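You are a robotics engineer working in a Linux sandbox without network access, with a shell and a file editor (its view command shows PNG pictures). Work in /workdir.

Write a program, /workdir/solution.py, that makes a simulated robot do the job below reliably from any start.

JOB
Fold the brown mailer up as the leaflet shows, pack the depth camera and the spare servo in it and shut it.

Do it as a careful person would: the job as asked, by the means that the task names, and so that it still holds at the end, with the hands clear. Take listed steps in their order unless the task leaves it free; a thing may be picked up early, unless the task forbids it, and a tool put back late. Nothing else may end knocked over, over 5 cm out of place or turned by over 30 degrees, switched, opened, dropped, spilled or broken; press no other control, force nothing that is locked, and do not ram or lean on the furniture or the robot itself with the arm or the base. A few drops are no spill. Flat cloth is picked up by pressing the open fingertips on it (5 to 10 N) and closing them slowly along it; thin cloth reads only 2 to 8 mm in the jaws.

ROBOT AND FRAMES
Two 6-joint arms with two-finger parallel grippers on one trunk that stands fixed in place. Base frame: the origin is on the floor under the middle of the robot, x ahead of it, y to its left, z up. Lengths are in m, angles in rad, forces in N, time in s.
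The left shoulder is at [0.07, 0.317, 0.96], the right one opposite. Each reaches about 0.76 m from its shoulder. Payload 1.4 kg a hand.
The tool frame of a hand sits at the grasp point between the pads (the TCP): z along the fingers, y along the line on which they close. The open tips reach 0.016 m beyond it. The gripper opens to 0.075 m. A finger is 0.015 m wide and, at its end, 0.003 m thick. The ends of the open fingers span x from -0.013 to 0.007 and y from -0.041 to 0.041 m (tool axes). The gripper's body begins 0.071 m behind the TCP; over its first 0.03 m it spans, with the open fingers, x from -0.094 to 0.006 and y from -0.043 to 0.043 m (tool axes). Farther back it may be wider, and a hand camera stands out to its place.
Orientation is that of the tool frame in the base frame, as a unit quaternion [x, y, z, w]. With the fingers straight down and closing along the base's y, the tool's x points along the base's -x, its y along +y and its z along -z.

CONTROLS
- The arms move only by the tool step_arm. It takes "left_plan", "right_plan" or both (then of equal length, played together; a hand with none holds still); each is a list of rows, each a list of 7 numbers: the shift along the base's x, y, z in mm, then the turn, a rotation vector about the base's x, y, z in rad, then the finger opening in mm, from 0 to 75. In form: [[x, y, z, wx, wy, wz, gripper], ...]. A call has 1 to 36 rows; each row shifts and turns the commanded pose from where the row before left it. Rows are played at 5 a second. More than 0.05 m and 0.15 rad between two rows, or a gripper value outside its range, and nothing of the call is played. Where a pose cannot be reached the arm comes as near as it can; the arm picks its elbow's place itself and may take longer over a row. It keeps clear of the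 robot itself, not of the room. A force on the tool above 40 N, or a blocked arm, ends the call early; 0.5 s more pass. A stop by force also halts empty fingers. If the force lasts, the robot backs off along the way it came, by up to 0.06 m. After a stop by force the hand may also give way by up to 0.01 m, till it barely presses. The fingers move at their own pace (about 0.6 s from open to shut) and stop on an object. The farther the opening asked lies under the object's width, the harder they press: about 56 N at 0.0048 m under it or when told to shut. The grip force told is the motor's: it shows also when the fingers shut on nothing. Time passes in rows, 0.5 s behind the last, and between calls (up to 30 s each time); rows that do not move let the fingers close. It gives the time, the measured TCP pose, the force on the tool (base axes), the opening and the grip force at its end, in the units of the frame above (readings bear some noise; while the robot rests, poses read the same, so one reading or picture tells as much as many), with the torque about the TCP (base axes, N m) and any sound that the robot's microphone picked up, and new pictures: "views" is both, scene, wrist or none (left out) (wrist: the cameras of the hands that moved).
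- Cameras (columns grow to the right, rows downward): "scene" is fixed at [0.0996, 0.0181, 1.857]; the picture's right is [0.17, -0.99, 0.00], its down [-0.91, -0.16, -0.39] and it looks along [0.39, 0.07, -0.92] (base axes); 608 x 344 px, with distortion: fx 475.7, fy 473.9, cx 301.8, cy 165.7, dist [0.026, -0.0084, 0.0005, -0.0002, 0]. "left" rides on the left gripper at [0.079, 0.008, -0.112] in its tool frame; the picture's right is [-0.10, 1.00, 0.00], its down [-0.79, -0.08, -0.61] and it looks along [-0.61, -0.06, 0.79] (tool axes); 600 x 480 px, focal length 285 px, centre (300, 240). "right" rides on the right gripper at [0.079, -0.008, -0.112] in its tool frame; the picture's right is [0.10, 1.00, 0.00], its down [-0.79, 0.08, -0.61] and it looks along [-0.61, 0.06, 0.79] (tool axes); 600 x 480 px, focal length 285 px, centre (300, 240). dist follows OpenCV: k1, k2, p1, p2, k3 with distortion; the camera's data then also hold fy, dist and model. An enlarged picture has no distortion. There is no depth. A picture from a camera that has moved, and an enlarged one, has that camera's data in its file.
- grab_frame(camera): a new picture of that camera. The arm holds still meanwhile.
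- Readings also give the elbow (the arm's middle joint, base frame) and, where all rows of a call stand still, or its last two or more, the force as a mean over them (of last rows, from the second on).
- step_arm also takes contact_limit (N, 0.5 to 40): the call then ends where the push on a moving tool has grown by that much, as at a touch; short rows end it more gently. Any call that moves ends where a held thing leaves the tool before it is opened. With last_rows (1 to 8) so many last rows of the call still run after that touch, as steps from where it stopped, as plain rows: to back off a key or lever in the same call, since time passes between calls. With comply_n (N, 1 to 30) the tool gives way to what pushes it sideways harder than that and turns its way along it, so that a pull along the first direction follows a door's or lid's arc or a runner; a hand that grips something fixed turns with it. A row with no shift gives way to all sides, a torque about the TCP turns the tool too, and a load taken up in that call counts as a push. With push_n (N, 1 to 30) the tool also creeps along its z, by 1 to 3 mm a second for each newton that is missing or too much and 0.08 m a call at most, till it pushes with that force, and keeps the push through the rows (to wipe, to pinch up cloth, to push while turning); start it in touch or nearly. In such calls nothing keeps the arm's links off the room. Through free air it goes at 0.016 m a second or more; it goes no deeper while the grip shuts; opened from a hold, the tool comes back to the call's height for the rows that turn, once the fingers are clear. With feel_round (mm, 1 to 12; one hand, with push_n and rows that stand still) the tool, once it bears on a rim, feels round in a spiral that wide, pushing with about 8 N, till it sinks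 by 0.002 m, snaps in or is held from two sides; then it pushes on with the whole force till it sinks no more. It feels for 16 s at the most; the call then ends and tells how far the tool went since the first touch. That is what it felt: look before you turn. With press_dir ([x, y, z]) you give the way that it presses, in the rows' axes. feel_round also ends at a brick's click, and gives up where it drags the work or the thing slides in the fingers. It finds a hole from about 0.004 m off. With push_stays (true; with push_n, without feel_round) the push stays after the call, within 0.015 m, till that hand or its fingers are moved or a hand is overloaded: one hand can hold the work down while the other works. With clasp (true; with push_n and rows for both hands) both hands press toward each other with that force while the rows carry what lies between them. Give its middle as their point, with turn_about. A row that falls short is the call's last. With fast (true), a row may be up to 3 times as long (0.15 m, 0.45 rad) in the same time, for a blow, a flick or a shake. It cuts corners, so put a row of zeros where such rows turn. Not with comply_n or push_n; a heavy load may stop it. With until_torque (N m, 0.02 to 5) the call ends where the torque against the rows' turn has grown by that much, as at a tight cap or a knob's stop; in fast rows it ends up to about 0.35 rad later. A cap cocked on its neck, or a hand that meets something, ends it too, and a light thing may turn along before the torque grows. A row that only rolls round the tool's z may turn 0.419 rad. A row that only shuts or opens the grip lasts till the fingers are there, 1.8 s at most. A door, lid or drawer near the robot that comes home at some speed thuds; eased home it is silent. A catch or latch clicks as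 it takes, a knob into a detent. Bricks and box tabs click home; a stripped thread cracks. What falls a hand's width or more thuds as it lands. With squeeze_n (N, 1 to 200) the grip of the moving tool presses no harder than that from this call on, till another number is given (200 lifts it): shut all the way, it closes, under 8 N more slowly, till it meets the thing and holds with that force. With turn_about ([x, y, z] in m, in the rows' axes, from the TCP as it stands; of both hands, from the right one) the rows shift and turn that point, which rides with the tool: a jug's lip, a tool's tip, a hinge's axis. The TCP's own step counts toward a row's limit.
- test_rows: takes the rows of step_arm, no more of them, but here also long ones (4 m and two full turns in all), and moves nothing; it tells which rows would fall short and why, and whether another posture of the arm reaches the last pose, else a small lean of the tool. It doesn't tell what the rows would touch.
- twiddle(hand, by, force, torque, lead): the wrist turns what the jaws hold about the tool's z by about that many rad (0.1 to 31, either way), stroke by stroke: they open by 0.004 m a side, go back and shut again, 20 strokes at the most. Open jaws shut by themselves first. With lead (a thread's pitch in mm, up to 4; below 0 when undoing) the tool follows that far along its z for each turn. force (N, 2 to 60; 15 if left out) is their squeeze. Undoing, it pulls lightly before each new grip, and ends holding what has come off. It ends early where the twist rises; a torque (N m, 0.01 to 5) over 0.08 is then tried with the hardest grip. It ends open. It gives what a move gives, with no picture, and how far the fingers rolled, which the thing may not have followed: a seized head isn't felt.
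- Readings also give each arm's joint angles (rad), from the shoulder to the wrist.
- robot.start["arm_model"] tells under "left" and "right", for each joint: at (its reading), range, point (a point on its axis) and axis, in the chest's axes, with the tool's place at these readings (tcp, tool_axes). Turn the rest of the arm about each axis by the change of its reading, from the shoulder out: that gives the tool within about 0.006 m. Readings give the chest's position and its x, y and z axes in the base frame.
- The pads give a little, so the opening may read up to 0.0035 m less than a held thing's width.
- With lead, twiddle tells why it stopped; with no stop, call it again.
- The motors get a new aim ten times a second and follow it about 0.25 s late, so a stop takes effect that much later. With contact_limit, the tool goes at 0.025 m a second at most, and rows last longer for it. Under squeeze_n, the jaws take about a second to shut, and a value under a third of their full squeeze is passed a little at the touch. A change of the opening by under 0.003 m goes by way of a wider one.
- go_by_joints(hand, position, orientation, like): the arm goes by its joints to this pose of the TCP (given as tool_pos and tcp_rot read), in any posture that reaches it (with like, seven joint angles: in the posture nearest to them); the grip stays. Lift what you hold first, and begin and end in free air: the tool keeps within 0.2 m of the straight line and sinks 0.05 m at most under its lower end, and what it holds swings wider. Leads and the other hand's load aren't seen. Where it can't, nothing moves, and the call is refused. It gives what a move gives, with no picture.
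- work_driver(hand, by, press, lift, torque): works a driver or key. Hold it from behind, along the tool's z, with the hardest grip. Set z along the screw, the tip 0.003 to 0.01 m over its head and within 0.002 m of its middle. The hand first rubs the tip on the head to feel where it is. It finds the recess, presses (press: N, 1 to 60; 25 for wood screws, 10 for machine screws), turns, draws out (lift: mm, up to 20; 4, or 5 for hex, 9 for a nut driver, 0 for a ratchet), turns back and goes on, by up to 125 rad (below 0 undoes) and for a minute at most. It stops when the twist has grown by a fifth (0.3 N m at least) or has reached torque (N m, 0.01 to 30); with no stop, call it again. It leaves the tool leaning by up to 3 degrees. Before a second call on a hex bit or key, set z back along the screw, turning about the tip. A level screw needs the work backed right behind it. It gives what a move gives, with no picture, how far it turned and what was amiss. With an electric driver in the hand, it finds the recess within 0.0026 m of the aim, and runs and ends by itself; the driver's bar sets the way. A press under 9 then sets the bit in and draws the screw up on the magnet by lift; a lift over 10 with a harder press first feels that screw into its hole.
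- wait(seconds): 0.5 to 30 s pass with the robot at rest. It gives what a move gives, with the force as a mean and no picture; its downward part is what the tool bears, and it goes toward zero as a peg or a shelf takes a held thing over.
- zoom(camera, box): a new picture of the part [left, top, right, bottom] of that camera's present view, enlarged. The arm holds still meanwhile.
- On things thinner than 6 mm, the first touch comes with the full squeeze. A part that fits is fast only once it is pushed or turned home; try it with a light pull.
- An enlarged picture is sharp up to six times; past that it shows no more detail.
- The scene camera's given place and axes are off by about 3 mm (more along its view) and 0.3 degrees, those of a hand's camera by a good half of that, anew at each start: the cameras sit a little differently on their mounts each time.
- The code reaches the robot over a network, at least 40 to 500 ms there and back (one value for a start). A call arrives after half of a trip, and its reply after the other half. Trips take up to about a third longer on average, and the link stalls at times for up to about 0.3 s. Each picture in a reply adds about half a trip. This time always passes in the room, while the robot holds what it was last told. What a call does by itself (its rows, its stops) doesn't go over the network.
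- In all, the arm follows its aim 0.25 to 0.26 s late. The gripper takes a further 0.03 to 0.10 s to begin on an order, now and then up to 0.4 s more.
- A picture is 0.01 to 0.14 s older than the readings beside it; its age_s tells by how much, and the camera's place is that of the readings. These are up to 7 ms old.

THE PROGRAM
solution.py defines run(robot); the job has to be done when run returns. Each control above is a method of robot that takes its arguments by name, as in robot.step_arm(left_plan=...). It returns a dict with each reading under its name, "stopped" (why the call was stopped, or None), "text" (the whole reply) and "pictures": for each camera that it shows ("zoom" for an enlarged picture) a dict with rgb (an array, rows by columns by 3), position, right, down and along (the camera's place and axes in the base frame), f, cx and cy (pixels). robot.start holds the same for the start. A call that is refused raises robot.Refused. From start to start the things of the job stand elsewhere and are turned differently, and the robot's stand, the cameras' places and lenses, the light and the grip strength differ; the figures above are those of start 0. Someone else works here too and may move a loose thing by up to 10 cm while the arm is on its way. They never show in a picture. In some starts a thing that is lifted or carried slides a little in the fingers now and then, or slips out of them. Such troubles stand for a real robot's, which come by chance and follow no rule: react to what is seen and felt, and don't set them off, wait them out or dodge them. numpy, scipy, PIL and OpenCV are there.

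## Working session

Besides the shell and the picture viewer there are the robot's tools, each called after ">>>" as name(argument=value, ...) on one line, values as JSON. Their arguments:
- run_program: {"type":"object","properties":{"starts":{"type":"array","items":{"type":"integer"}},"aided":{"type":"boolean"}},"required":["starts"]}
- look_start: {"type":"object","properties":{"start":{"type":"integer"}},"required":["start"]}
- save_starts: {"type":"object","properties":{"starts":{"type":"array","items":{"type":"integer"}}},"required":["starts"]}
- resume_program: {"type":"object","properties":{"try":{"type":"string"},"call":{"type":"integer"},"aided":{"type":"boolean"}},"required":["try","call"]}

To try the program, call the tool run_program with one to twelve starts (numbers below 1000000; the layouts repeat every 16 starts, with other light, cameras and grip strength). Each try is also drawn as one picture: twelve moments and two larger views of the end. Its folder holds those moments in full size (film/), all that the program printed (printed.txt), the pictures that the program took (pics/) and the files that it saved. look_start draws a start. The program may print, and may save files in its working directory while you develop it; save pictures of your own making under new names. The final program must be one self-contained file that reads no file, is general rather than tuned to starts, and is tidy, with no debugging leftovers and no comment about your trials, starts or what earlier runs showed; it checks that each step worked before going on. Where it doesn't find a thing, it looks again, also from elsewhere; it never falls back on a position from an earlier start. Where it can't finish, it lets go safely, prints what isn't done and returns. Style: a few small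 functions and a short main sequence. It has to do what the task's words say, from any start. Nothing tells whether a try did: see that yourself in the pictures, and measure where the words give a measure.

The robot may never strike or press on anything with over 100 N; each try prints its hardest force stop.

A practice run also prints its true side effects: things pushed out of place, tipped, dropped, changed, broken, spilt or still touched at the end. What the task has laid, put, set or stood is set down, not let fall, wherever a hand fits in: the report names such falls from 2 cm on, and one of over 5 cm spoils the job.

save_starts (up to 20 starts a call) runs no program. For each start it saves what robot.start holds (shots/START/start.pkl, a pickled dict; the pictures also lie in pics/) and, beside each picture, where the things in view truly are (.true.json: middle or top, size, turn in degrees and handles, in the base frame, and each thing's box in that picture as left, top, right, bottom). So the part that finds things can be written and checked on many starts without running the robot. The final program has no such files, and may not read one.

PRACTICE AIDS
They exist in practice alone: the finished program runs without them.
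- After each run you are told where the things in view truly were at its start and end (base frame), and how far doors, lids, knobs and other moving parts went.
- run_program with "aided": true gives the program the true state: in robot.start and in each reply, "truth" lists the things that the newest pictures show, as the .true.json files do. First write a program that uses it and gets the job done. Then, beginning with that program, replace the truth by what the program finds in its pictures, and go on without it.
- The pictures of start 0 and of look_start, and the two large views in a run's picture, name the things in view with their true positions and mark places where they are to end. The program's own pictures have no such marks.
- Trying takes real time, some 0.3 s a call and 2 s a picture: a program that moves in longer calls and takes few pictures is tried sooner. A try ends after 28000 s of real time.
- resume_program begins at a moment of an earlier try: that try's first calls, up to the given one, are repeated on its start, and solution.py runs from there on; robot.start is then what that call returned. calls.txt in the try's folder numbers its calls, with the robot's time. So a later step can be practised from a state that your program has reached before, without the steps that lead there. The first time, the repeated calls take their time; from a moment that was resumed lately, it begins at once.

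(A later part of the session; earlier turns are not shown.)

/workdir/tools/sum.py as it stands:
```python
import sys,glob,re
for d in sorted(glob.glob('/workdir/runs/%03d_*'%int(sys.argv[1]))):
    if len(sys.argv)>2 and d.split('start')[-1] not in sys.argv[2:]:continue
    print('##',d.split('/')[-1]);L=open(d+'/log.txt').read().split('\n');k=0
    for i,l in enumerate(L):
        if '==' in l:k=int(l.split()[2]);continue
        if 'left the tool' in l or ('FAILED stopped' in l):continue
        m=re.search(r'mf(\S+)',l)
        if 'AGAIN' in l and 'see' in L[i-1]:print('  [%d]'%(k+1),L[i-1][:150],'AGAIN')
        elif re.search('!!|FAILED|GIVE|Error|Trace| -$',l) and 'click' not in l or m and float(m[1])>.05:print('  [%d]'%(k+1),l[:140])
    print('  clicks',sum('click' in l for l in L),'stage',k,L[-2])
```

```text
truly, parts that move: brown mailer left front ear turns from 90 (shut) to 0 (open) degrees: -0 at the start, -24.1 to 162.8 on the way, 89.4 at the end; brown mailer left wall top turns from 90 (shut) to 0 (open) degrees: -0 at the start, -0.1 to 97.9 on the way, 89.7 at the end; brown mailer left inner wall turns from 90 (shut) to 0 (open) degrees: -0 at the start, -0.1 to 111.8 on the way, 89.6 at the end; brown mailer left outer wall turns from 90 (shut) to 0 (open) degrees: -0 at the start, -0 to 90.8 on the way, 89.5 at the end; brown mailer front wall turns from 90 (shut) to 0 (open) degrees: 0 at the start, 0 to 145.3 on the way, 85.5 at the end; brown mailer left back ear turns from 90 (shut) to 0 (open) degrees: 0 at the start, -8.6 to 160.2 on the way, 89.5 at the end; brown mailer back wall turns from 90 (shut) to 0 (open) degrees: -0 at the start, -0 to 140.4 on the way, 91.3 at the end; brown mailer left lid wing turns from 90 (shut) to 0 (open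) degrees: 0 at the start, -0.4 to 160.7 on the way, 94 at the end
The mailer is folded, packed and shut.

start 116: the program ran to its end; ended at 1308 s after 522 calls; force stops 0; side effects: none; picture: runs/071_start116/film.png
truly, at the start (base frame, m): brown mailer middle [0.427, -0.009, 0.741], turned -68.0 degrees; depth camera middle [0.41, -0.363, 0.749], turned -140.0 degrees; brown mailer inside top [0.43, -0.008, 0.743], turned -68.0 degrees; spare servo middle [0.497, 0.174, 0.75], turned 75.0 degrees; brown mailer right front ear middle [0.39, -0.134, 0.741], turned to -0.0 degrees (shut 90.0, open 0.0); brown mailer front wall middle [0.351, -0.04, 0.741], turned to 0.0 degrees (shut 90.0, open 0.0); brown mailer right outer wall middle [0.469, -0.115, 0.741], turned to -0.0 degrees (shut 90.0, open 0.0); brown mailer right wall top middle [0.482, -0.146, 0.741], turned to -0.0 degrees (shut 90.0, open 0.0); brown mailer right inner wall middle [0.494, -0.177, 0.741], turned to -0.0 degrees (shut 90.0, open 0.0); brown mailer left front ear middle [0.314, 0.056, 0.741], turned to -0.0 degrees (shut 90.0, open 0.0); brown mailer right back ear middle [0.54, -0.074, 0.741], turned to 0.0 degrees (shut 90.0, open 0.0); brown mailer left outer wall middle [0.384, 0.097, 0.741], turned to -0.0 degrees (shut 90.0, open 0.0); brown mailer back wall middle [0.503, 0.022, 0.741], turned to -0.0 degrees (shut 90.0, open 0.0); brown mailer left wall top middle [0.371, 0.128, 0.741], turned to -0.0 degrees (shut 90.0, open 0.0); brown mailer left inner wall middle [0.359, 0.159, 0.741], turned to -0.0 degrees (shut 90.0, open 0.0); brown mailer left back ear middle [0.463, 0.116, 0.741], turned to 0.0 degrees (shut 90.0, open 0.0)
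truly, at the end (base frame, m): brown mailer right wall top middle [0.335, -0.036, 0.802], turned to 91.8 degrees (shut 90.0, open 0.0); brown mailer left wall top middle [0.467, 0.056, 0.802], turned to 91.9 degrees (shut 90.0, open 0.0); brown mailer left front ear middle [0.45, 0.08, 0.772], turned to 89.4 degrees (shut 90.0, open 0.0); brown mailer right lid wing middle [0.344, -0.031, 0.778], turned to 95.1 degrees (shut 90.0, open 0.0); brown mailer back wall middle [0.43, -0.032, 0.772], turned to 91.3 degrees (shut 90.0, open 0.0); brown mailer front wall middle [0.371, 0.053, 0.772], turned to 87.1 degrees (shut 90.0, open 0.0); brown mailer right outer wall middle [0.333, -0.038, 0.772], turned to 89.5 degrees (shut 90.0, open 0.0); brown mailer tuck flap middle [0.373, 0.05, 0.771], turned to 88.1 degrees (shut 90.0, open 0.0); brown mailer right inner wall middle [0.339, -0.034, 0.773], turned to 87.5 degrees (shut 90.0, open 0.0); brown mailer lid middle [0.401, 0.01, 0.8], turned to 91.4 degrees (shut 90.0, open 0.0); brown mailer left lid wing middle [0.461, 0.05, 0.778], turned to 91.1 degrees (shut 90.0, open 0.0); brown mailer left outer wall middle [0.47, 0.057, 0.772], turned to 89.5 degrees (shut 90.0, open 0.0); brown mailer left inner wall middle [0.464, 0.053, 0.773], turned to 87.4 degrees (shut 90.0, open 0.0); leaflet middle [0.812, -0.047, 0.873], turned -96.0 degrees
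truly, parts that move: brown mailer right front ear turns from 90 (shut) to 0 (open) degrees: -0 at the start, -26.5 to 163.5 on the way, 89.4 at the end; brown mailer front wall turns from 90 (shut) to 0 (open) degrees: 0 at the start, 0 to 146.1 on the way, 87.1 at the end; brown mailer right outer wall turns from 90 (shut) to 0 (open) degrees: -0 at the start, -0 to 91.3 on the way, 89.5 at the end; brown mailer right wall top turns from 90 (shut) to 0 (open) degrees: -0 at the start, -0.2 to 98 on the way, 91.8 at the end; brown mailer right inner wall turns from 90 (shut) to 0 (open) degrees: -0 at the start, -0.1 to 112.3 on the way, 87.5 at the end; brown mailer left front ear turns from 90 (shut) to 0 (open) degrees: -0 at the start, -26.5 to 167.6 on the way, 89.4 at the end; brown mailer right back ear turns from 90 (shut) to 0 (open) degrees: 0 at the start, -6.5 to 159.5 on the way, 89.5 at the end; brown mailer left outer wall turns from 90 (shut) to 0 (open) degrees: -0 at the start, -0 to 90.5 on the way, 89.5 at the end
The mailer is folded, packed and shut.

start 117: the program ran to its end; ended at 1418 s after 556 calls; force stops 0; side effects: none; picture: runs/071_start117/film.png
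truly, at the start (base frame, m): brown mailer middle [0.327, 0.03, 0.741], turned -72.0 degrees; depth camera middle [0.385, -0.248, 0.749], turned 157.0 degrees; brown mailer inside top [0.33, 0.031, 0.743], turned -72.0 degrees; spare servo middle [0.373, 0.349, 0.75], turned 43.0 degrees; brown mailer right front ear middle [0.283, -0.093, 0.741], turned to -0.0 degrees (shut 90.0, open 0.0); brown mailer left outer wall middle [0.291, 0.138, 0.741], turned to -0.0 degrees (shut 90.0, open 0.0); brown mailer left wall top middle [0.28, 0.17, 0.741], turned to -0.0 degrees (shut 90.0, open 0.0); brown mailer front wall middle [0.249, 0.004, 0.741], turned to 0.0 degrees (shut 90.0, open 0.0); brown mailer left back ear middle [0.371, 0.153, 0.741], turned to 0.0 degrees (shut 90.0, open 0.0); brown mailer left inner wall middle [0.269, 0.202, 0.741], turned to -0.0 degrees (shut 90.0, open 0.0); brown mailer right outer wall middle [0.363, -0.078, 0.741], turned to -0.0 degrees (shut 90.0, open 0.0); brown mailer right wall top middle [0.374, -0.11, 0.741], turned to -0.0 degrees (shut 90.0, open 0.0); brown mailer left front ear middle [0.218, 0.102, 0.741], turned to -0.0 degrees (shut 90.0, open 0.0); brown mailer right inner wall middle [0.384, -0.141, 0.741], turned to -0.0 degrees (shut 90.0, open 0.0); brown mailer back wall middle [0.405, 0.056, 0.741], turned to -0.0 degrees (shut 90.0, open 0.0); brown mailer left lid wing middle [0.451, 0.171, 0.741], turned to 0.0 degrees (shut 90.0, open 0.0)
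truly, at the end (base frame, m): brown mailer right wall top middle [0.345, -0.039, 0.802], turned to 91.8 degrees (shut 90.0, open 0.0); brown mailer left wall top middle [0.474, 0.057, 0.802], turned to 91.7 degrees (shut 90.0, open 0.0); brown mailer left front ear middle [0.455, 0.082, 0.773], turned to 89.4 degrees (shut 90.0, open 0.0); brown mailer front wall middle [0.377, 0.053, 0.771], turned to 84.1 degrees (shut 90.0, open 0.0); brown mailer tuck flap middle [0.38, 0.048, 0.771], turned to 88.0 degrees (shut 90.0, open 0.0); brown mailer right lid wing middle [0.353, -0.034, 0.778], turned to 94.7 degrees (shut 90.0, open 0.0); brown mailer back wall middle [0.439, -0.032, 0.772], turned to 91.3 degrees (shut 90.0, open 0.0); brown mailer right outer wall middle [0.342, -0.041, 0.772], turned to 89.5 degrees (shut 90.0, open 0.0); brown mailer left lid wing middle [0.468, 0.051, 0.778], turned to 90.1 degrees (shut 90.0, open 0.0); brown mailer right inner wall middle [0.348, -0.036, 0.773], turned to 87.5 degrees (shut 90.0, open 0.0); brown mailer left outer wall middle [0.476, 0.058, 0.772], turned to 89.5 degrees (shut 90.0, open 0.0); brown mailer left inner wall middle [0.471, 0.054, 0.773], turned to 87.6 degrees (shut 90.0, open 0.0); brown mailer lid middle [0.409, 0.009, 0.8], turned to 91.4 degrees (shut 90.0, open 0.0); leaflet middle [0.703, 0.0, 0.873], turned -96.0 degrees; duct tape middle [0.715, -0.35, 0.764], turned -90.0 degrees
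truly, parts that move: brown mailer right front ear turns from 90 (shut) to 0 (open) degrees: -0 at the start, -31.4 to 166.8 on the way, 89.4 at the end; brown mailer left outer wall turns from 90 (shut) to 0 (open) degrees: -0 at the start, -0 to 90.8 on the way, 89.5 at the end; brown mailer left wall top turns from 90 (shut) to 0 (open) degrees: -0 at the start, -0.1 to 98.3 on the way, 91.7 at the end; brown mailer front wall turns from 90 (shut) to 0 (open) degrees: 0 at the start, 0 to 147.9 on the way, 84.1 at the end; brown mailer left back ear turns from 90 (shut) to 0 (open) degrees: 0 at the start, -9.7 to 158.1 on the way, 89.5 at the end; brown mailer left inner wall turns from 90 (shut) to 0 (open) degrees: -0 at the start, -0 to 111.3 on the way, 87.6 at the end; brown mailer right outer wall turns from 90 (shut) to 0 (open) degrees: -0 at the start, -0 to 91 on the way, 89.5 at the end; brown mailer right wall top turns from 90 (shut) to 0 (open) degrees: -0 at the start, -0.1 to 98.1 on the way, 91.8 at the end
The mailer is folded, packed and shut.

start 118: the program ran to its end; ended at 1295 s after 501 calls; force stops 0; side effects: none; picture: runs/071_start118/film.png
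truly, at the start (base frame, m): brown mailer middle [0.426, -0.114, 0.741], turned -18.0 degrees; depth camera middle [0.387, -0.394, 0.749], turned -171.0 degrees; brown mailer inside top [0.427, -0.11, 0.743], turned -18.0 degrees; spare servo middle [0.333, 0.08, 0.75], turned 61.0 degrees; brown mailer front wall middle [0.401, -0.192, 0.741], turned to 0.0 degrees (shut 90.0, open 0.0); brown mailer left front ear middle [0.303, -0.159, 0.741], turned to -0.0 degrees (shut 90.0, open 0.0); brown mailer right front ear middle [0.498, -0.222, 0.741], turned to -0.0 degrees (shut 90.0, open 0.0); brown mailer left outer wall middle [0.317, -0.079, 0.741], turned to -0.0 degrees (shut 90.0, open 0.0); brown mailer left wall top middle [0.285, -0.068, 0.741], turned to -0.0 degrees (shut 90.0, open 0.0); brown mailer right outer wall middle [0.534, -0.149, 0.741], turned to -0.0 degrees (shut 90.0, open 0.0); brown mailer left inner wall middle [0.254, -0.058, 0.741], turned to -0.0 degrees (shut 90.0, open 0.0); brown mailer right wall top middle [0.566, -0.159, 0.741], turned to -0.0 degrees (shut 90.0, open 0.0); brown mailer back wall middle [0.451, -0.036, 0.741], turned to -0.0 degrees (shut 90.0, open 0.0); brown mailer right inner wall middle [0.598, -0.17, 0.741], turned to -0.0 degrees (shut 90.0, open 0.0); brown mailer left back ear middle [0.353, -0.006, 0.741], turned to 0.0 degrees (shut 90.0, open 0.0); brown mailer right back ear middle [0.548, -0.069, 0.741], turned to 0.0 degrees (shut 90.0, open 0.0)
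truly, at the end (base frame, m): brown mailer right wall top middle [0.329, -0.036, 0.802], turned to 91.1 degrees (shut 90.0, open 0.0); brown mailer left wall top middle [0.46, 0.057, 0.802], turned to 91.2 degrees (shut 90.0, open 0.0); brown mailer left front ear middle [0.442, 0.082, 0.772], turned to 89.4 degrees (shut 90.0, open 0.0); brown mailer front wall middle [0.364, 0.054, 0.772], turned to 86.4 degrees (shut 90.0, open 0.0); brown mailer tuck flap middle [0.366, 0.05, 0.772], turned to 88.6 degrees (shut 90.0, open 0.0); brown mailer right lid wing middle [0.339, -0.031, 0.779], turned to 97.5 degrees (shut 90.0, open 0.0); brown mailer back wall middle [0.424, -0.031, 0.772], turned to 91.3 degrees (shut 90.0, open 0.0); brown mailer right outer wall middle [0.327, -0.038, 0.772], turned to 89.5 degrees (shut 90.0, open 0.0); brown mailer right inner wall middle [0.332, -0.034, 0.773], turned to 88.2 degrees (shut 90.0, open 0.0); brown mailer left lid wing middle [0.453, 0.05, 0.778], turned to 92.9 degrees (shut 90.0, open 0.0); brown mailer left outer wall middle [0.463, 0.059, 0.772], turned to 89.5 degrees (shut 90.0, open 0.0); brown mailer left inner wall middle [0.457, 0.054, 0.773], turned to 88.1 degrees (shut 90.0, open 0.0); brown mailer lid middle [0.395, 0.01, 0.801], turned to 90.9 degrees (shut 90.0, open 0.0); leaflet middle [0.761, 0.02, 0.873], turned -88.0 degrees
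truly, parts that move: brown mailer front wall turns from 90 (shut) to 0 (open) degrees: 0 at the start, 0 to 147.1 on the way, 86.4 at the end; brown mailer left front ear turns from 90 (shut) to 0 (open) degrees: -0 at the start, -27.9 to 168.1 on the way, 89.4 at the end; brown mailer right front ear turns from 90 (shut) to 0 (open) degrees: -0 at the start, -27.9 to 169.9 on the way, 89.4 at the end; brown mailer left outer wall turns from 90 (shut) to 0 (open) degrees: -0 at the start, -0 to 90.9 on the way, 89.5 at the end; brown mailer left wall top turns from 90 (shut) to 0 (open) degrees: -0 at the start, -0.1 to 98.2 on the way, 91.2 at the end; brown mailer right outer wall turns from 90 (shut) to 0 (open) degrees: -0 at the start, -0 to 91.4 on the way, 89.5 at the end; brown mailer left inner wall turns from 90 (shut) to 0 (open) degrees: -0 at the start, -0.1 to 110.8 on the way, 88.1 at the end; brown mailer right wall top turns from 90 (shut) to 0 (open) degrees: -0 at the start, -0.1 to 97.2 on the way, 91.1 at the end
The mailer is folded, packed and shut.

start 119: the program ran to its end; ended at 1365 s after 586 calls; force stops 0; side effects: none; picture: runs/071_start119/film.png
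truly, at the start (base frame, m): brown mailer middle [0.373, 0.109, 0.741], turned -85.0 degrees; depth camera middle [0.331, -0.229, 0.749], turned -71.0 degrees; brown mailer inside top [0.377, 0.11, 0.743], turned -85.0 degrees; spare servo middle [0.356, 0.376, 0.75], turned 146.0 degrees; brown mailer left inner wall middle [0.357, 0.289, 0.741], turned to -0.0 degrees (shut 90.0, open 0.0); brown mailer left wall top middle [0.36, 0.257, 0.741], turned to -0.0 degrees (shut 90.0, open 0.0); brown mailer left outer wall middle [0.363, 0.223, 0.741], turned to -0.0 degrees (shut 90.0, open 0.0); brown mailer left front ear middle [0.284, 0.204, 0.741], turned to -0.0 degrees (shut 90.0, open 0.0); brown mailer left back ear middle [0.444, 0.219, 0.741], turned to 0.0 degrees (shut 90.0, open 0.0); brown mailer right front ear middle [0.302, 0.0, 0.741], turned to -0.0 degrees (shut 90.0, open 0.0); brown mailer right wall top middle [0.386, -0.038, 0.741], turned to -0.0 degrees (shut 90.0, open 0.0); brown mailer right inner wall middle [0.389, -0.071, 0.741], turned to -0.0 degrees (shut 90.0, open 0.0); brown mailer right outer wall middle [0.383, -0.004, 0.741], turned to -0.0 degrees (shut 90.0, open 0.0); brown mailer left lid wing middle [0.526, 0.218, 0.741], turned to 0.0 degrees (shut 90.0, open 0.0); brown mailer front wall middle [0.292, 0.102, 0.741], turned to 0.0 degrees (shut 90.0, open 0.0); brown mailer back wall middle [0.455, 0.117, 0.741], turned to -0.0 degrees (shut 90.0, open 0.0)
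truly, at the end (base frame, m): brown mailer right wall top middle [0.327, -0.036, 0.802], turned to 91.8 degrees (shut 90.0, open 0.0); brown mailer left wall top middle [0.454, 0.062, 0.802], turned to 91.8 degrees (shut 90.0, open 0.0); brown mailer left front ear middle [0.435, 0.086, 0.772], turned to 89.4 degrees (shut 90.0, open 0.0); brown mailer right lid wing middle [0.336, -0.031, 0.778], turned to 94.4 degrees (shut 90.0, open 0.0); brown mailer back wall middle [0.422, -0.028, 0.772], turned to 91.3 degrees (shut 90.0, open 0.0); brown mailer front wall middle [0.358, 0.055, 0.772], turned to 85.6 degrees (shut 90.0, open 0.0); brown mailer right outer wall middle [0.325, -0.038, 0.772], turned to 89.5 degrees (shut 90.0, open 0.0); brown mailer tuck flap middle [0.361, 0.052, 0.771], turned to 88.1 degrees (shut 90.0, open 0.0); brown mailer right inner wall middle [0.33, -0.034, 0.773], turned to 87.5 degrees (shut 90.0, open 0.0); brown mailer left lid wing middle [0.449, 0.056, 0.778], turned to 89.3 degrees (shut 90.0, open 0.0); brown mailer left outer wall middle [0.457, 0.064, 0.772], turned to 89.5 degrees (shut 90.0, open 0.0); brown mailer left inner wall middle [0.451, 0.059, 0.773], turned to 87.5 degrees (shut 90.0, open 0.0); brown mailer lid middle [0.391, 0.013, 0.8], turned to 91.4 degrees (shut 90.0, open 0.0)
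truly, parts that move: brown mailer left inner wall turns from 90 (shut) to 0 (open) degrees: -0 at the start, -0.1 to 112.4 on the way, 87.5 at the end; brown mailer left wall top turns from 90 (shut) to 0 (open) degrees: -0 at the start, -0.1 to 98.4 on the way, 91.8 at the end; brown mailer left outer wall turns from 90 (shut) to 0 (open) degrees: -0 at the start, -0 to 90.9 on the way, 89.5 at the end; brown mailer left front ear turns from 90 (shut) to 0 (open) degrees: -0 at the start, -27.9 to 169.2 on the way, 89.4 at the end; brown mailer left back ear turns from 90 (shut) to 0 (open) degrees: 0 at the start, -12.6 to 161.8 on the way, 89.5 at the end; brown mailer right front ear turns from 90 (shut) to 0 (open) degrees: -0 at the start, -27.9 to 165.1 on the way, 89.4 at the end; brown mailer right wall top turns from 90 (shut) to 0 (open) degrees: -0 at the start, -0.1 to 98.1 on the way, 91.8 at the end; brown mailer right inner wall turns from 90 (shut) to 0 (open) degrees: -0 at the start, -0 to 110.8 on the way, 87.5 at the end
The mailer is folded, packed and shut.

start 120: the program ran to its end; ended at 1194 s after 521 calls; force stops 0; side effects: none; picture: runs/071_start120/film.png
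truly, at the start (base frame, m): brown mailer middle [0.409, 0.053, 0.741], turned -66.0 degrees; depth camera middle [0.537, -0.262, 0.749], turned -109.0 degrees; brown mailer inside top [0.413, 0.055, 0.743], turned -66.0 degrees; spare servo middle [0.528, 0.347, 0.75], turned -110.0 degrees; brown mailer right front ear middle [0.378, -0.074, 0.741], turned to -0.0 degrees (shut 90.0, open 0.0); brown mailer front wall middle [0.335, 0.019, 0.741], turned to 0.0 degrees (shut 90.0, open 0.0); brown mailer right outer wall middle [0.456, -0.051, 0.741], turned to -0.0 degrees (shut 90.0, open 0.0); brown mailer right wall top middle [0.47, -0.082, 0.741], turned to -0.0 degrees (shut 90.0, open 0.0); brown mailer left front ear middle [0.293, 0.113, 0.741], turned to -0.0 degrees (shut 90.0, open 0.0); brown mailer right inner wall middle [0.484, -0.112, 0.741], turned to -0.0 degrees (shut 90.0, open 0.0); brown mailer left outer wall middle [0.362, 0.157, 0.741], turned to -0.0 degrees (shut 90.0, open 0.0); brown mailer right back ear middle [0.525, -0.007, 0.741], turned to 0.0 degrees (shut 90.0, open 0.0); brown mailer left inner wall middle [0.334, 0.218, 0.741], turned to -0.0 degrees (shut 90.0, open 0.0); brown mailer back wall middle [0.484, 0.087, 0.741], turned to -0.0 degrees (shut 90.0, open 0.0); brown mailer left wall top middle [0.348, 0.188, 0.741], turned to -0.0 degrees (shut 90.0, open 0.0); brown mailer left back ear middle [0.44, 0.18, 0.741], turned to 0.0 degrees (shut 90.0, open 0.0)
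truly, at the end (base frame, m): brown mailer middle [0.408, 0.016, 0.741], turned -144.0 degrees; brown mailer right wall top middle [0.343, -0.032, 0.802], turned to 91.3 degrees (shut 90.0, open 0.0); brown mailer left wall top middle [0.473, 0.063, 0.802], turned to 91.3 degrees (shut 90.0, open 0.0); brown mailer left front ear middle [0.454, 0.089, 0.772], turned to 89.4 degrees (shut 90.0, open 0.0); brown mailer front wall middle [0.376, 0.059, 0.772], turned to 85.4 degrees (shut 90.0, open 0.0); brown mailer tuck flap middle [0.379, 0.055, 0.773], turned to 89.1 degrees (shut 90.0, open 0.0); brown mailer right lid wing middle [0.352, -0.026, 0.779], turned to 95.8 degrees (shut 90.0, open 0.0); brown mailer left lid wing middle [0.464, 0.056, 0.779], turned to 96.3 degrees (shut 90.0, open 0.0); brown mailer back wall middle [0.438, -0.025, 0.772], turned to 91.3 degrees (shut 90.0, open 0.0); brown mailer right outer wall middle [0.341, -0.034, 0.772], turned to 89.5 degrees (shut 90.0, open 0.0); brown mailer left outer wall middle [0.475, 0.065, 0.772], turned to 89.5 degrees (shut 90.0, open 0.0); brown mailer right inner wall middle [0.346, -0.029, 0.773], turned to 88.0 degrees (shut 90.0, open 0.0); brown mailer left inner wall middle [0.469, 0.061, 0.773], turned to 88.0 degrees (shut 90.0, open 0.0); brown mailer lid middle [0.408, 0.016, 0.801], turned to 90.3 degrees (shut 90.0, open 0.0)
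truly, parts that move: brown mailer right front ear turns from 90 (shut) to 0 (open) degrees: -0 at the start, -23.7 to 166.8 on the way, 89.4 at the end; brown mailer front wall turns from 90 (shut) to 0 (open) degrees: 0 at the start, 0 to 145.1 on the way, 85.4 at the end; brown mailer right outer wall turns from 90 (shut) to 0 (open) degrees: -0 at the start, -0 to 91.6 on the way, 89.5 at the end; brown mailer right wall top turns from 90 (shut) to 0 (open) degrees: -0 at the start, -0.1 to 93.7 on the way, 91.3 at the end; brown mailer left front ear turns from 90 (shut) to 0 (open) degrees: -0 at the start, -23.7 to 166.6 on the way, 89.4 at the end; brown mailer right inner wall turns from 90 (shut) to 0 (open) degrees: -0 at the start, -0 to 110 on the way, 88 at the end; brown mailer left outer wall turns from 90 (shut) to 0 (open) degrees: -0 at the start, -0 to 91 on the way, 89.5 at the end; brown mailer right back ear turns from 90 (shut) to 0 (open) degrees: 0 at the start, -12.4 to 159.3 on the way, 89.5 at the end
The mailer is folded, packed and shut.

start 121: the program ran to its end; ended at 1270 s after 528 calls; force stops 0; side effects: none; picture: runs/071_start121/film.png
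truly, at the start (base frame, m): brown mailer middle [0.47, 0.112, 0.741], turned 102.0 degrees; depth camera middle [0.41, -0.228, 0.749], turned 41.0 degrees; brown mailer inside top [0.466, 0.111, 0.743], turned 102.0 degrees; spare servo middle [0.404, 0.412, 0.75], turned 31.0 degrees; brown mailer right back ear middle [0.37, 0.195, 0.741], turned to 0.0 degrees (shut 90.0, open 0.0); brown mailer right lid wing middle [0.291, 0.17, 0.741], turned to 0.0 degrees (shut 90.0, open 0.0); brown mailer right wall top middle [0.439, 0.256, 0.741], turned to -0.0 degrees (shut 90.0, open 0.0); brown mailer right outer wall middle [0.446, 0.223, 0.741], turned to -0.0 degrees (shut 90.0, open 0.0); brown mailer right inner wall middle [0.432, 0.288, 0.741], turned to -0.0 degrees (shut 90.0, open 0.0); brown mailer left lid wing middle [0.331, -0.015, 0.741], turned to 0.0 degrees (shut 90.0, open 0.0); brown mailer back wall middle [0.39, 0.094, 0.741], turned to -0.0 degrees (shut 90.0, open 0.0); brown mailer lid middle [0.311, 0.078, 0.741], turned to -0.0 degrees (shut 90.0, open 0.0); brown mailer tuck flap middle [0.236, 0.061, 0.741], turned to -0.0 degrees (shut 90.0, open 0.0); brown mailer left back ear middle [0.413, -0.006, 0.741], turned to 0.0 degrees (shut 90.0, open 0.0); brown mailer right front ear middle [0.527, 0.229, 0.741], turned to -0.0 degrees (shut 90.0, open 0.0); brown mailer front wall middle [0.55, 0.129, 0.741], turned to 0.0 degrees (shut 90.0, open 0.0)
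truly, at the end (base frame, m): brown mailer right wall top middle [0.347, -0.03, 0.802], turned to 91.4 degrees (shut 90.0, open 0.0); brown mailer left wall top middle [0.476, 0.065, 0.802], turned to 91.4 degrees (shut 90.0, open 0.0); brown mailer left front ear middle [0.457, 0.09, 0.772], turned to 89.4 degrees (shut 90.0, open 0.0); brown mailer front wall middle [0.379, 0.061, 0.772], turned to 85.5 degrees (shut 90.0, open 0.0); brown mailer tuck flap middle [0.382, 0.057, 0.774], turned to 89.5 degrees (shut 90.0, open 0.0); brown mailer right lid wing middle [0.355, -0.025, 0.779], turned to 94.0 degrees (shut 90.0, open 0.0); brown mailer right outer wall middle [0.344, -0.032, 0.772], turned to 89.5 degrees (shut 90.0, open 0.0); brown mailer right inner wall middle [0.35, -0.028, 0.773], turned to 88.0 degrees (shut 90.0, open 0.0); brown mailer back wall middle [0.442, -0.023, 0.772], turned to 91.3 degrees (shut 90.0, open 0.0); brown mailer left lid wing middle [0.47, 0.06, 0.779], turned to 89.0 degrees (shut 90.0, open 0.0); brown mailer left outer wall middle [0.478, 0.067, 0.772], turned to 89.5 degrees (shut 90.0, open 0.0); brown mailer left inner wall middle [0.473, 0.063, 0.773], turned to 87.9 degrees (shut 90.0, open 0.0); brown mailer lid middle [0.412, 0.017, 0.802], turned to 89.8 degrees (shut 90.0, open 0.0)
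truly, parts that move: brown mailer right back ear turns from 90 (shut) to 0 (open) degrees: 0 at the start, -10.9 to 158.8 on the way, 89.5 at the end; brown mailer right lid wing turns from 90 (shut) to 0 (open) degrees: 0 at the start, -0.5 to 160.1 on the way, 94 at the end; brown mailer right wall top turns from 90 (shut) to 0 (open) degrees: -0 at the start, -0.1 to 94.7 on the way, 91.4 at the end; brown mailer right outer wall turns from 90 (shut) to 0 (open) degrees: -0 at the start, -0.1 to 91.8 on the way, 89.5 at the end; brown mailer right inner wall turns from 90 (shut) to 0 (open) degrees: -0 at the start, -0.1 to 111.9 on the way, 88 at the end; brown mailer left lid wing turns from 90 (shut) to 0 (open) degrees: 0 at the start, 0 to 155.7 on the way, 89 at the end; brown mailer back wall turns from 90 (shut) to 0 (open) degrees: -0 at the start, -0.1 to 141.6 on the way, 91.3 at the end; brown mailer lid turns from 90 (shut) to 0 (open) degrees: -0 at the start, -17.5 to 89.8 on the way, 89.8 at the end
The mailer is folded, packed and shut.
```

```bash
cd /workdir; python3 tools/sum.py 71 | head -70
```

```text
## 071_start106
  [3] 110  see (396 -82 5) e(-9 7 0) mf0.01 flap=8/8 AGAIN
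  clicks 2 stage 17 end t=1213
## 071_start109
  [2] 142  see (390 -84 -2) e(3 3 0) mf0.01 F=9/8 AGAIN
  clicks 2 stage 17 end t=1195
## 071_start112
  clicks 2 stage 17 end t=1214
## 071_start113
  clicks 2 stage 17 end t=1403
## 071_start114
  [2] 135  see (437 73 -179) e(9 1 0) mf0.01 F=5/4 AGAIN
  clicks 2 stage 17 end t=1399
## 071_start115
  clicks 2 stage 17 end t=1178
## 071_start116
  clicks 2 stage 17 end t=1308
## 071_start117
  [2] 143  see (351 -85 -2) e(-4 1 -0) mf0.01 F=8/8 AGAIN
  [14] 471  see (378 -45 -72) e(-4 0 1) mf0.00 Lw=-3/1 AGAIN
  clicks 2 stage 17 end t=1418
## 071_start118
  clicks 2 stage 17 end t=1294
## 071_start119
  [1] 67 FAILED the depth camera is not in the hand
  [3] 178  see (389 -86 -2) e(3 -1 -0) mf0.01 flap=4/6 AGAIN
  [12] 405 FAILED the servo is not in the hand
  clicks 2 stage 17 end t=1365
## 071_start120
  [14] 436  see (380 -43 -73) e(-10 -3 -1) mf0.01 Lw=88/88 AGAIN
  clicks 2 stage 17 end t=1194
## 071_start121
  [3] 135  see (394 68 176) e(1 -4 0) mf0.01 flap=5/7 AGAIN
  clicks 2 stage 17 end t=1270
```

```bash
cd /workdir && ls && ls src tools runs | tail -80 && wc -l src/*.py
```

```text
calib.pkl
exp
old
pics
runs
shots
solution.py
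src
start0
tools
v
071_start106
071_start109
071_start112
071_start113
071_start114
071_start115
071_start116
071_start117
071_start118
071_start119
071_start120
071_start121

src:
a_math.py
b_arm.py
c_model.py
d_vision.py
e_hands.py
f_items.py
f_layout.py
g_steps.py
h_close.py
i_main.py
y_dev.py

tools:
build.py
calib.py
calib2.py
d1.py
d2.py
d3.py
d4.py
d5.py
design.py
dry.py
ed.py
inbox.py
last.sh
lib.py
mont.py
mv.sh
p1.py
p10.py
p2.py
p3.py
p4.py
p5.py
p6.py
p7.py
p8.py
p9.py
perr.py
plan.py
pp.py
reck.py
rect.py
sum.py
t1.py
t2.py
top.py
top2.py
unused.py
v1.py
v10.py
v11.py
v12.py
v13.py
v14.py
v2.py
v3.py
v4.py
v5.py
v6.py
v7.py
v8.py
v9.py
w1.py
w2.py
   84 src/a_math.py
  213 src/b_arm.py
  126 src/c_model.py
  272 src/d_vision.py
  162 src/e_hands.py
  197 src/f_items.py
   99 src/f_layout.py
  187 src/g_steps.py
  105 src/h_close.py
  112 src/i_main.py
  116 src/y_dev.py
 1673 total
```

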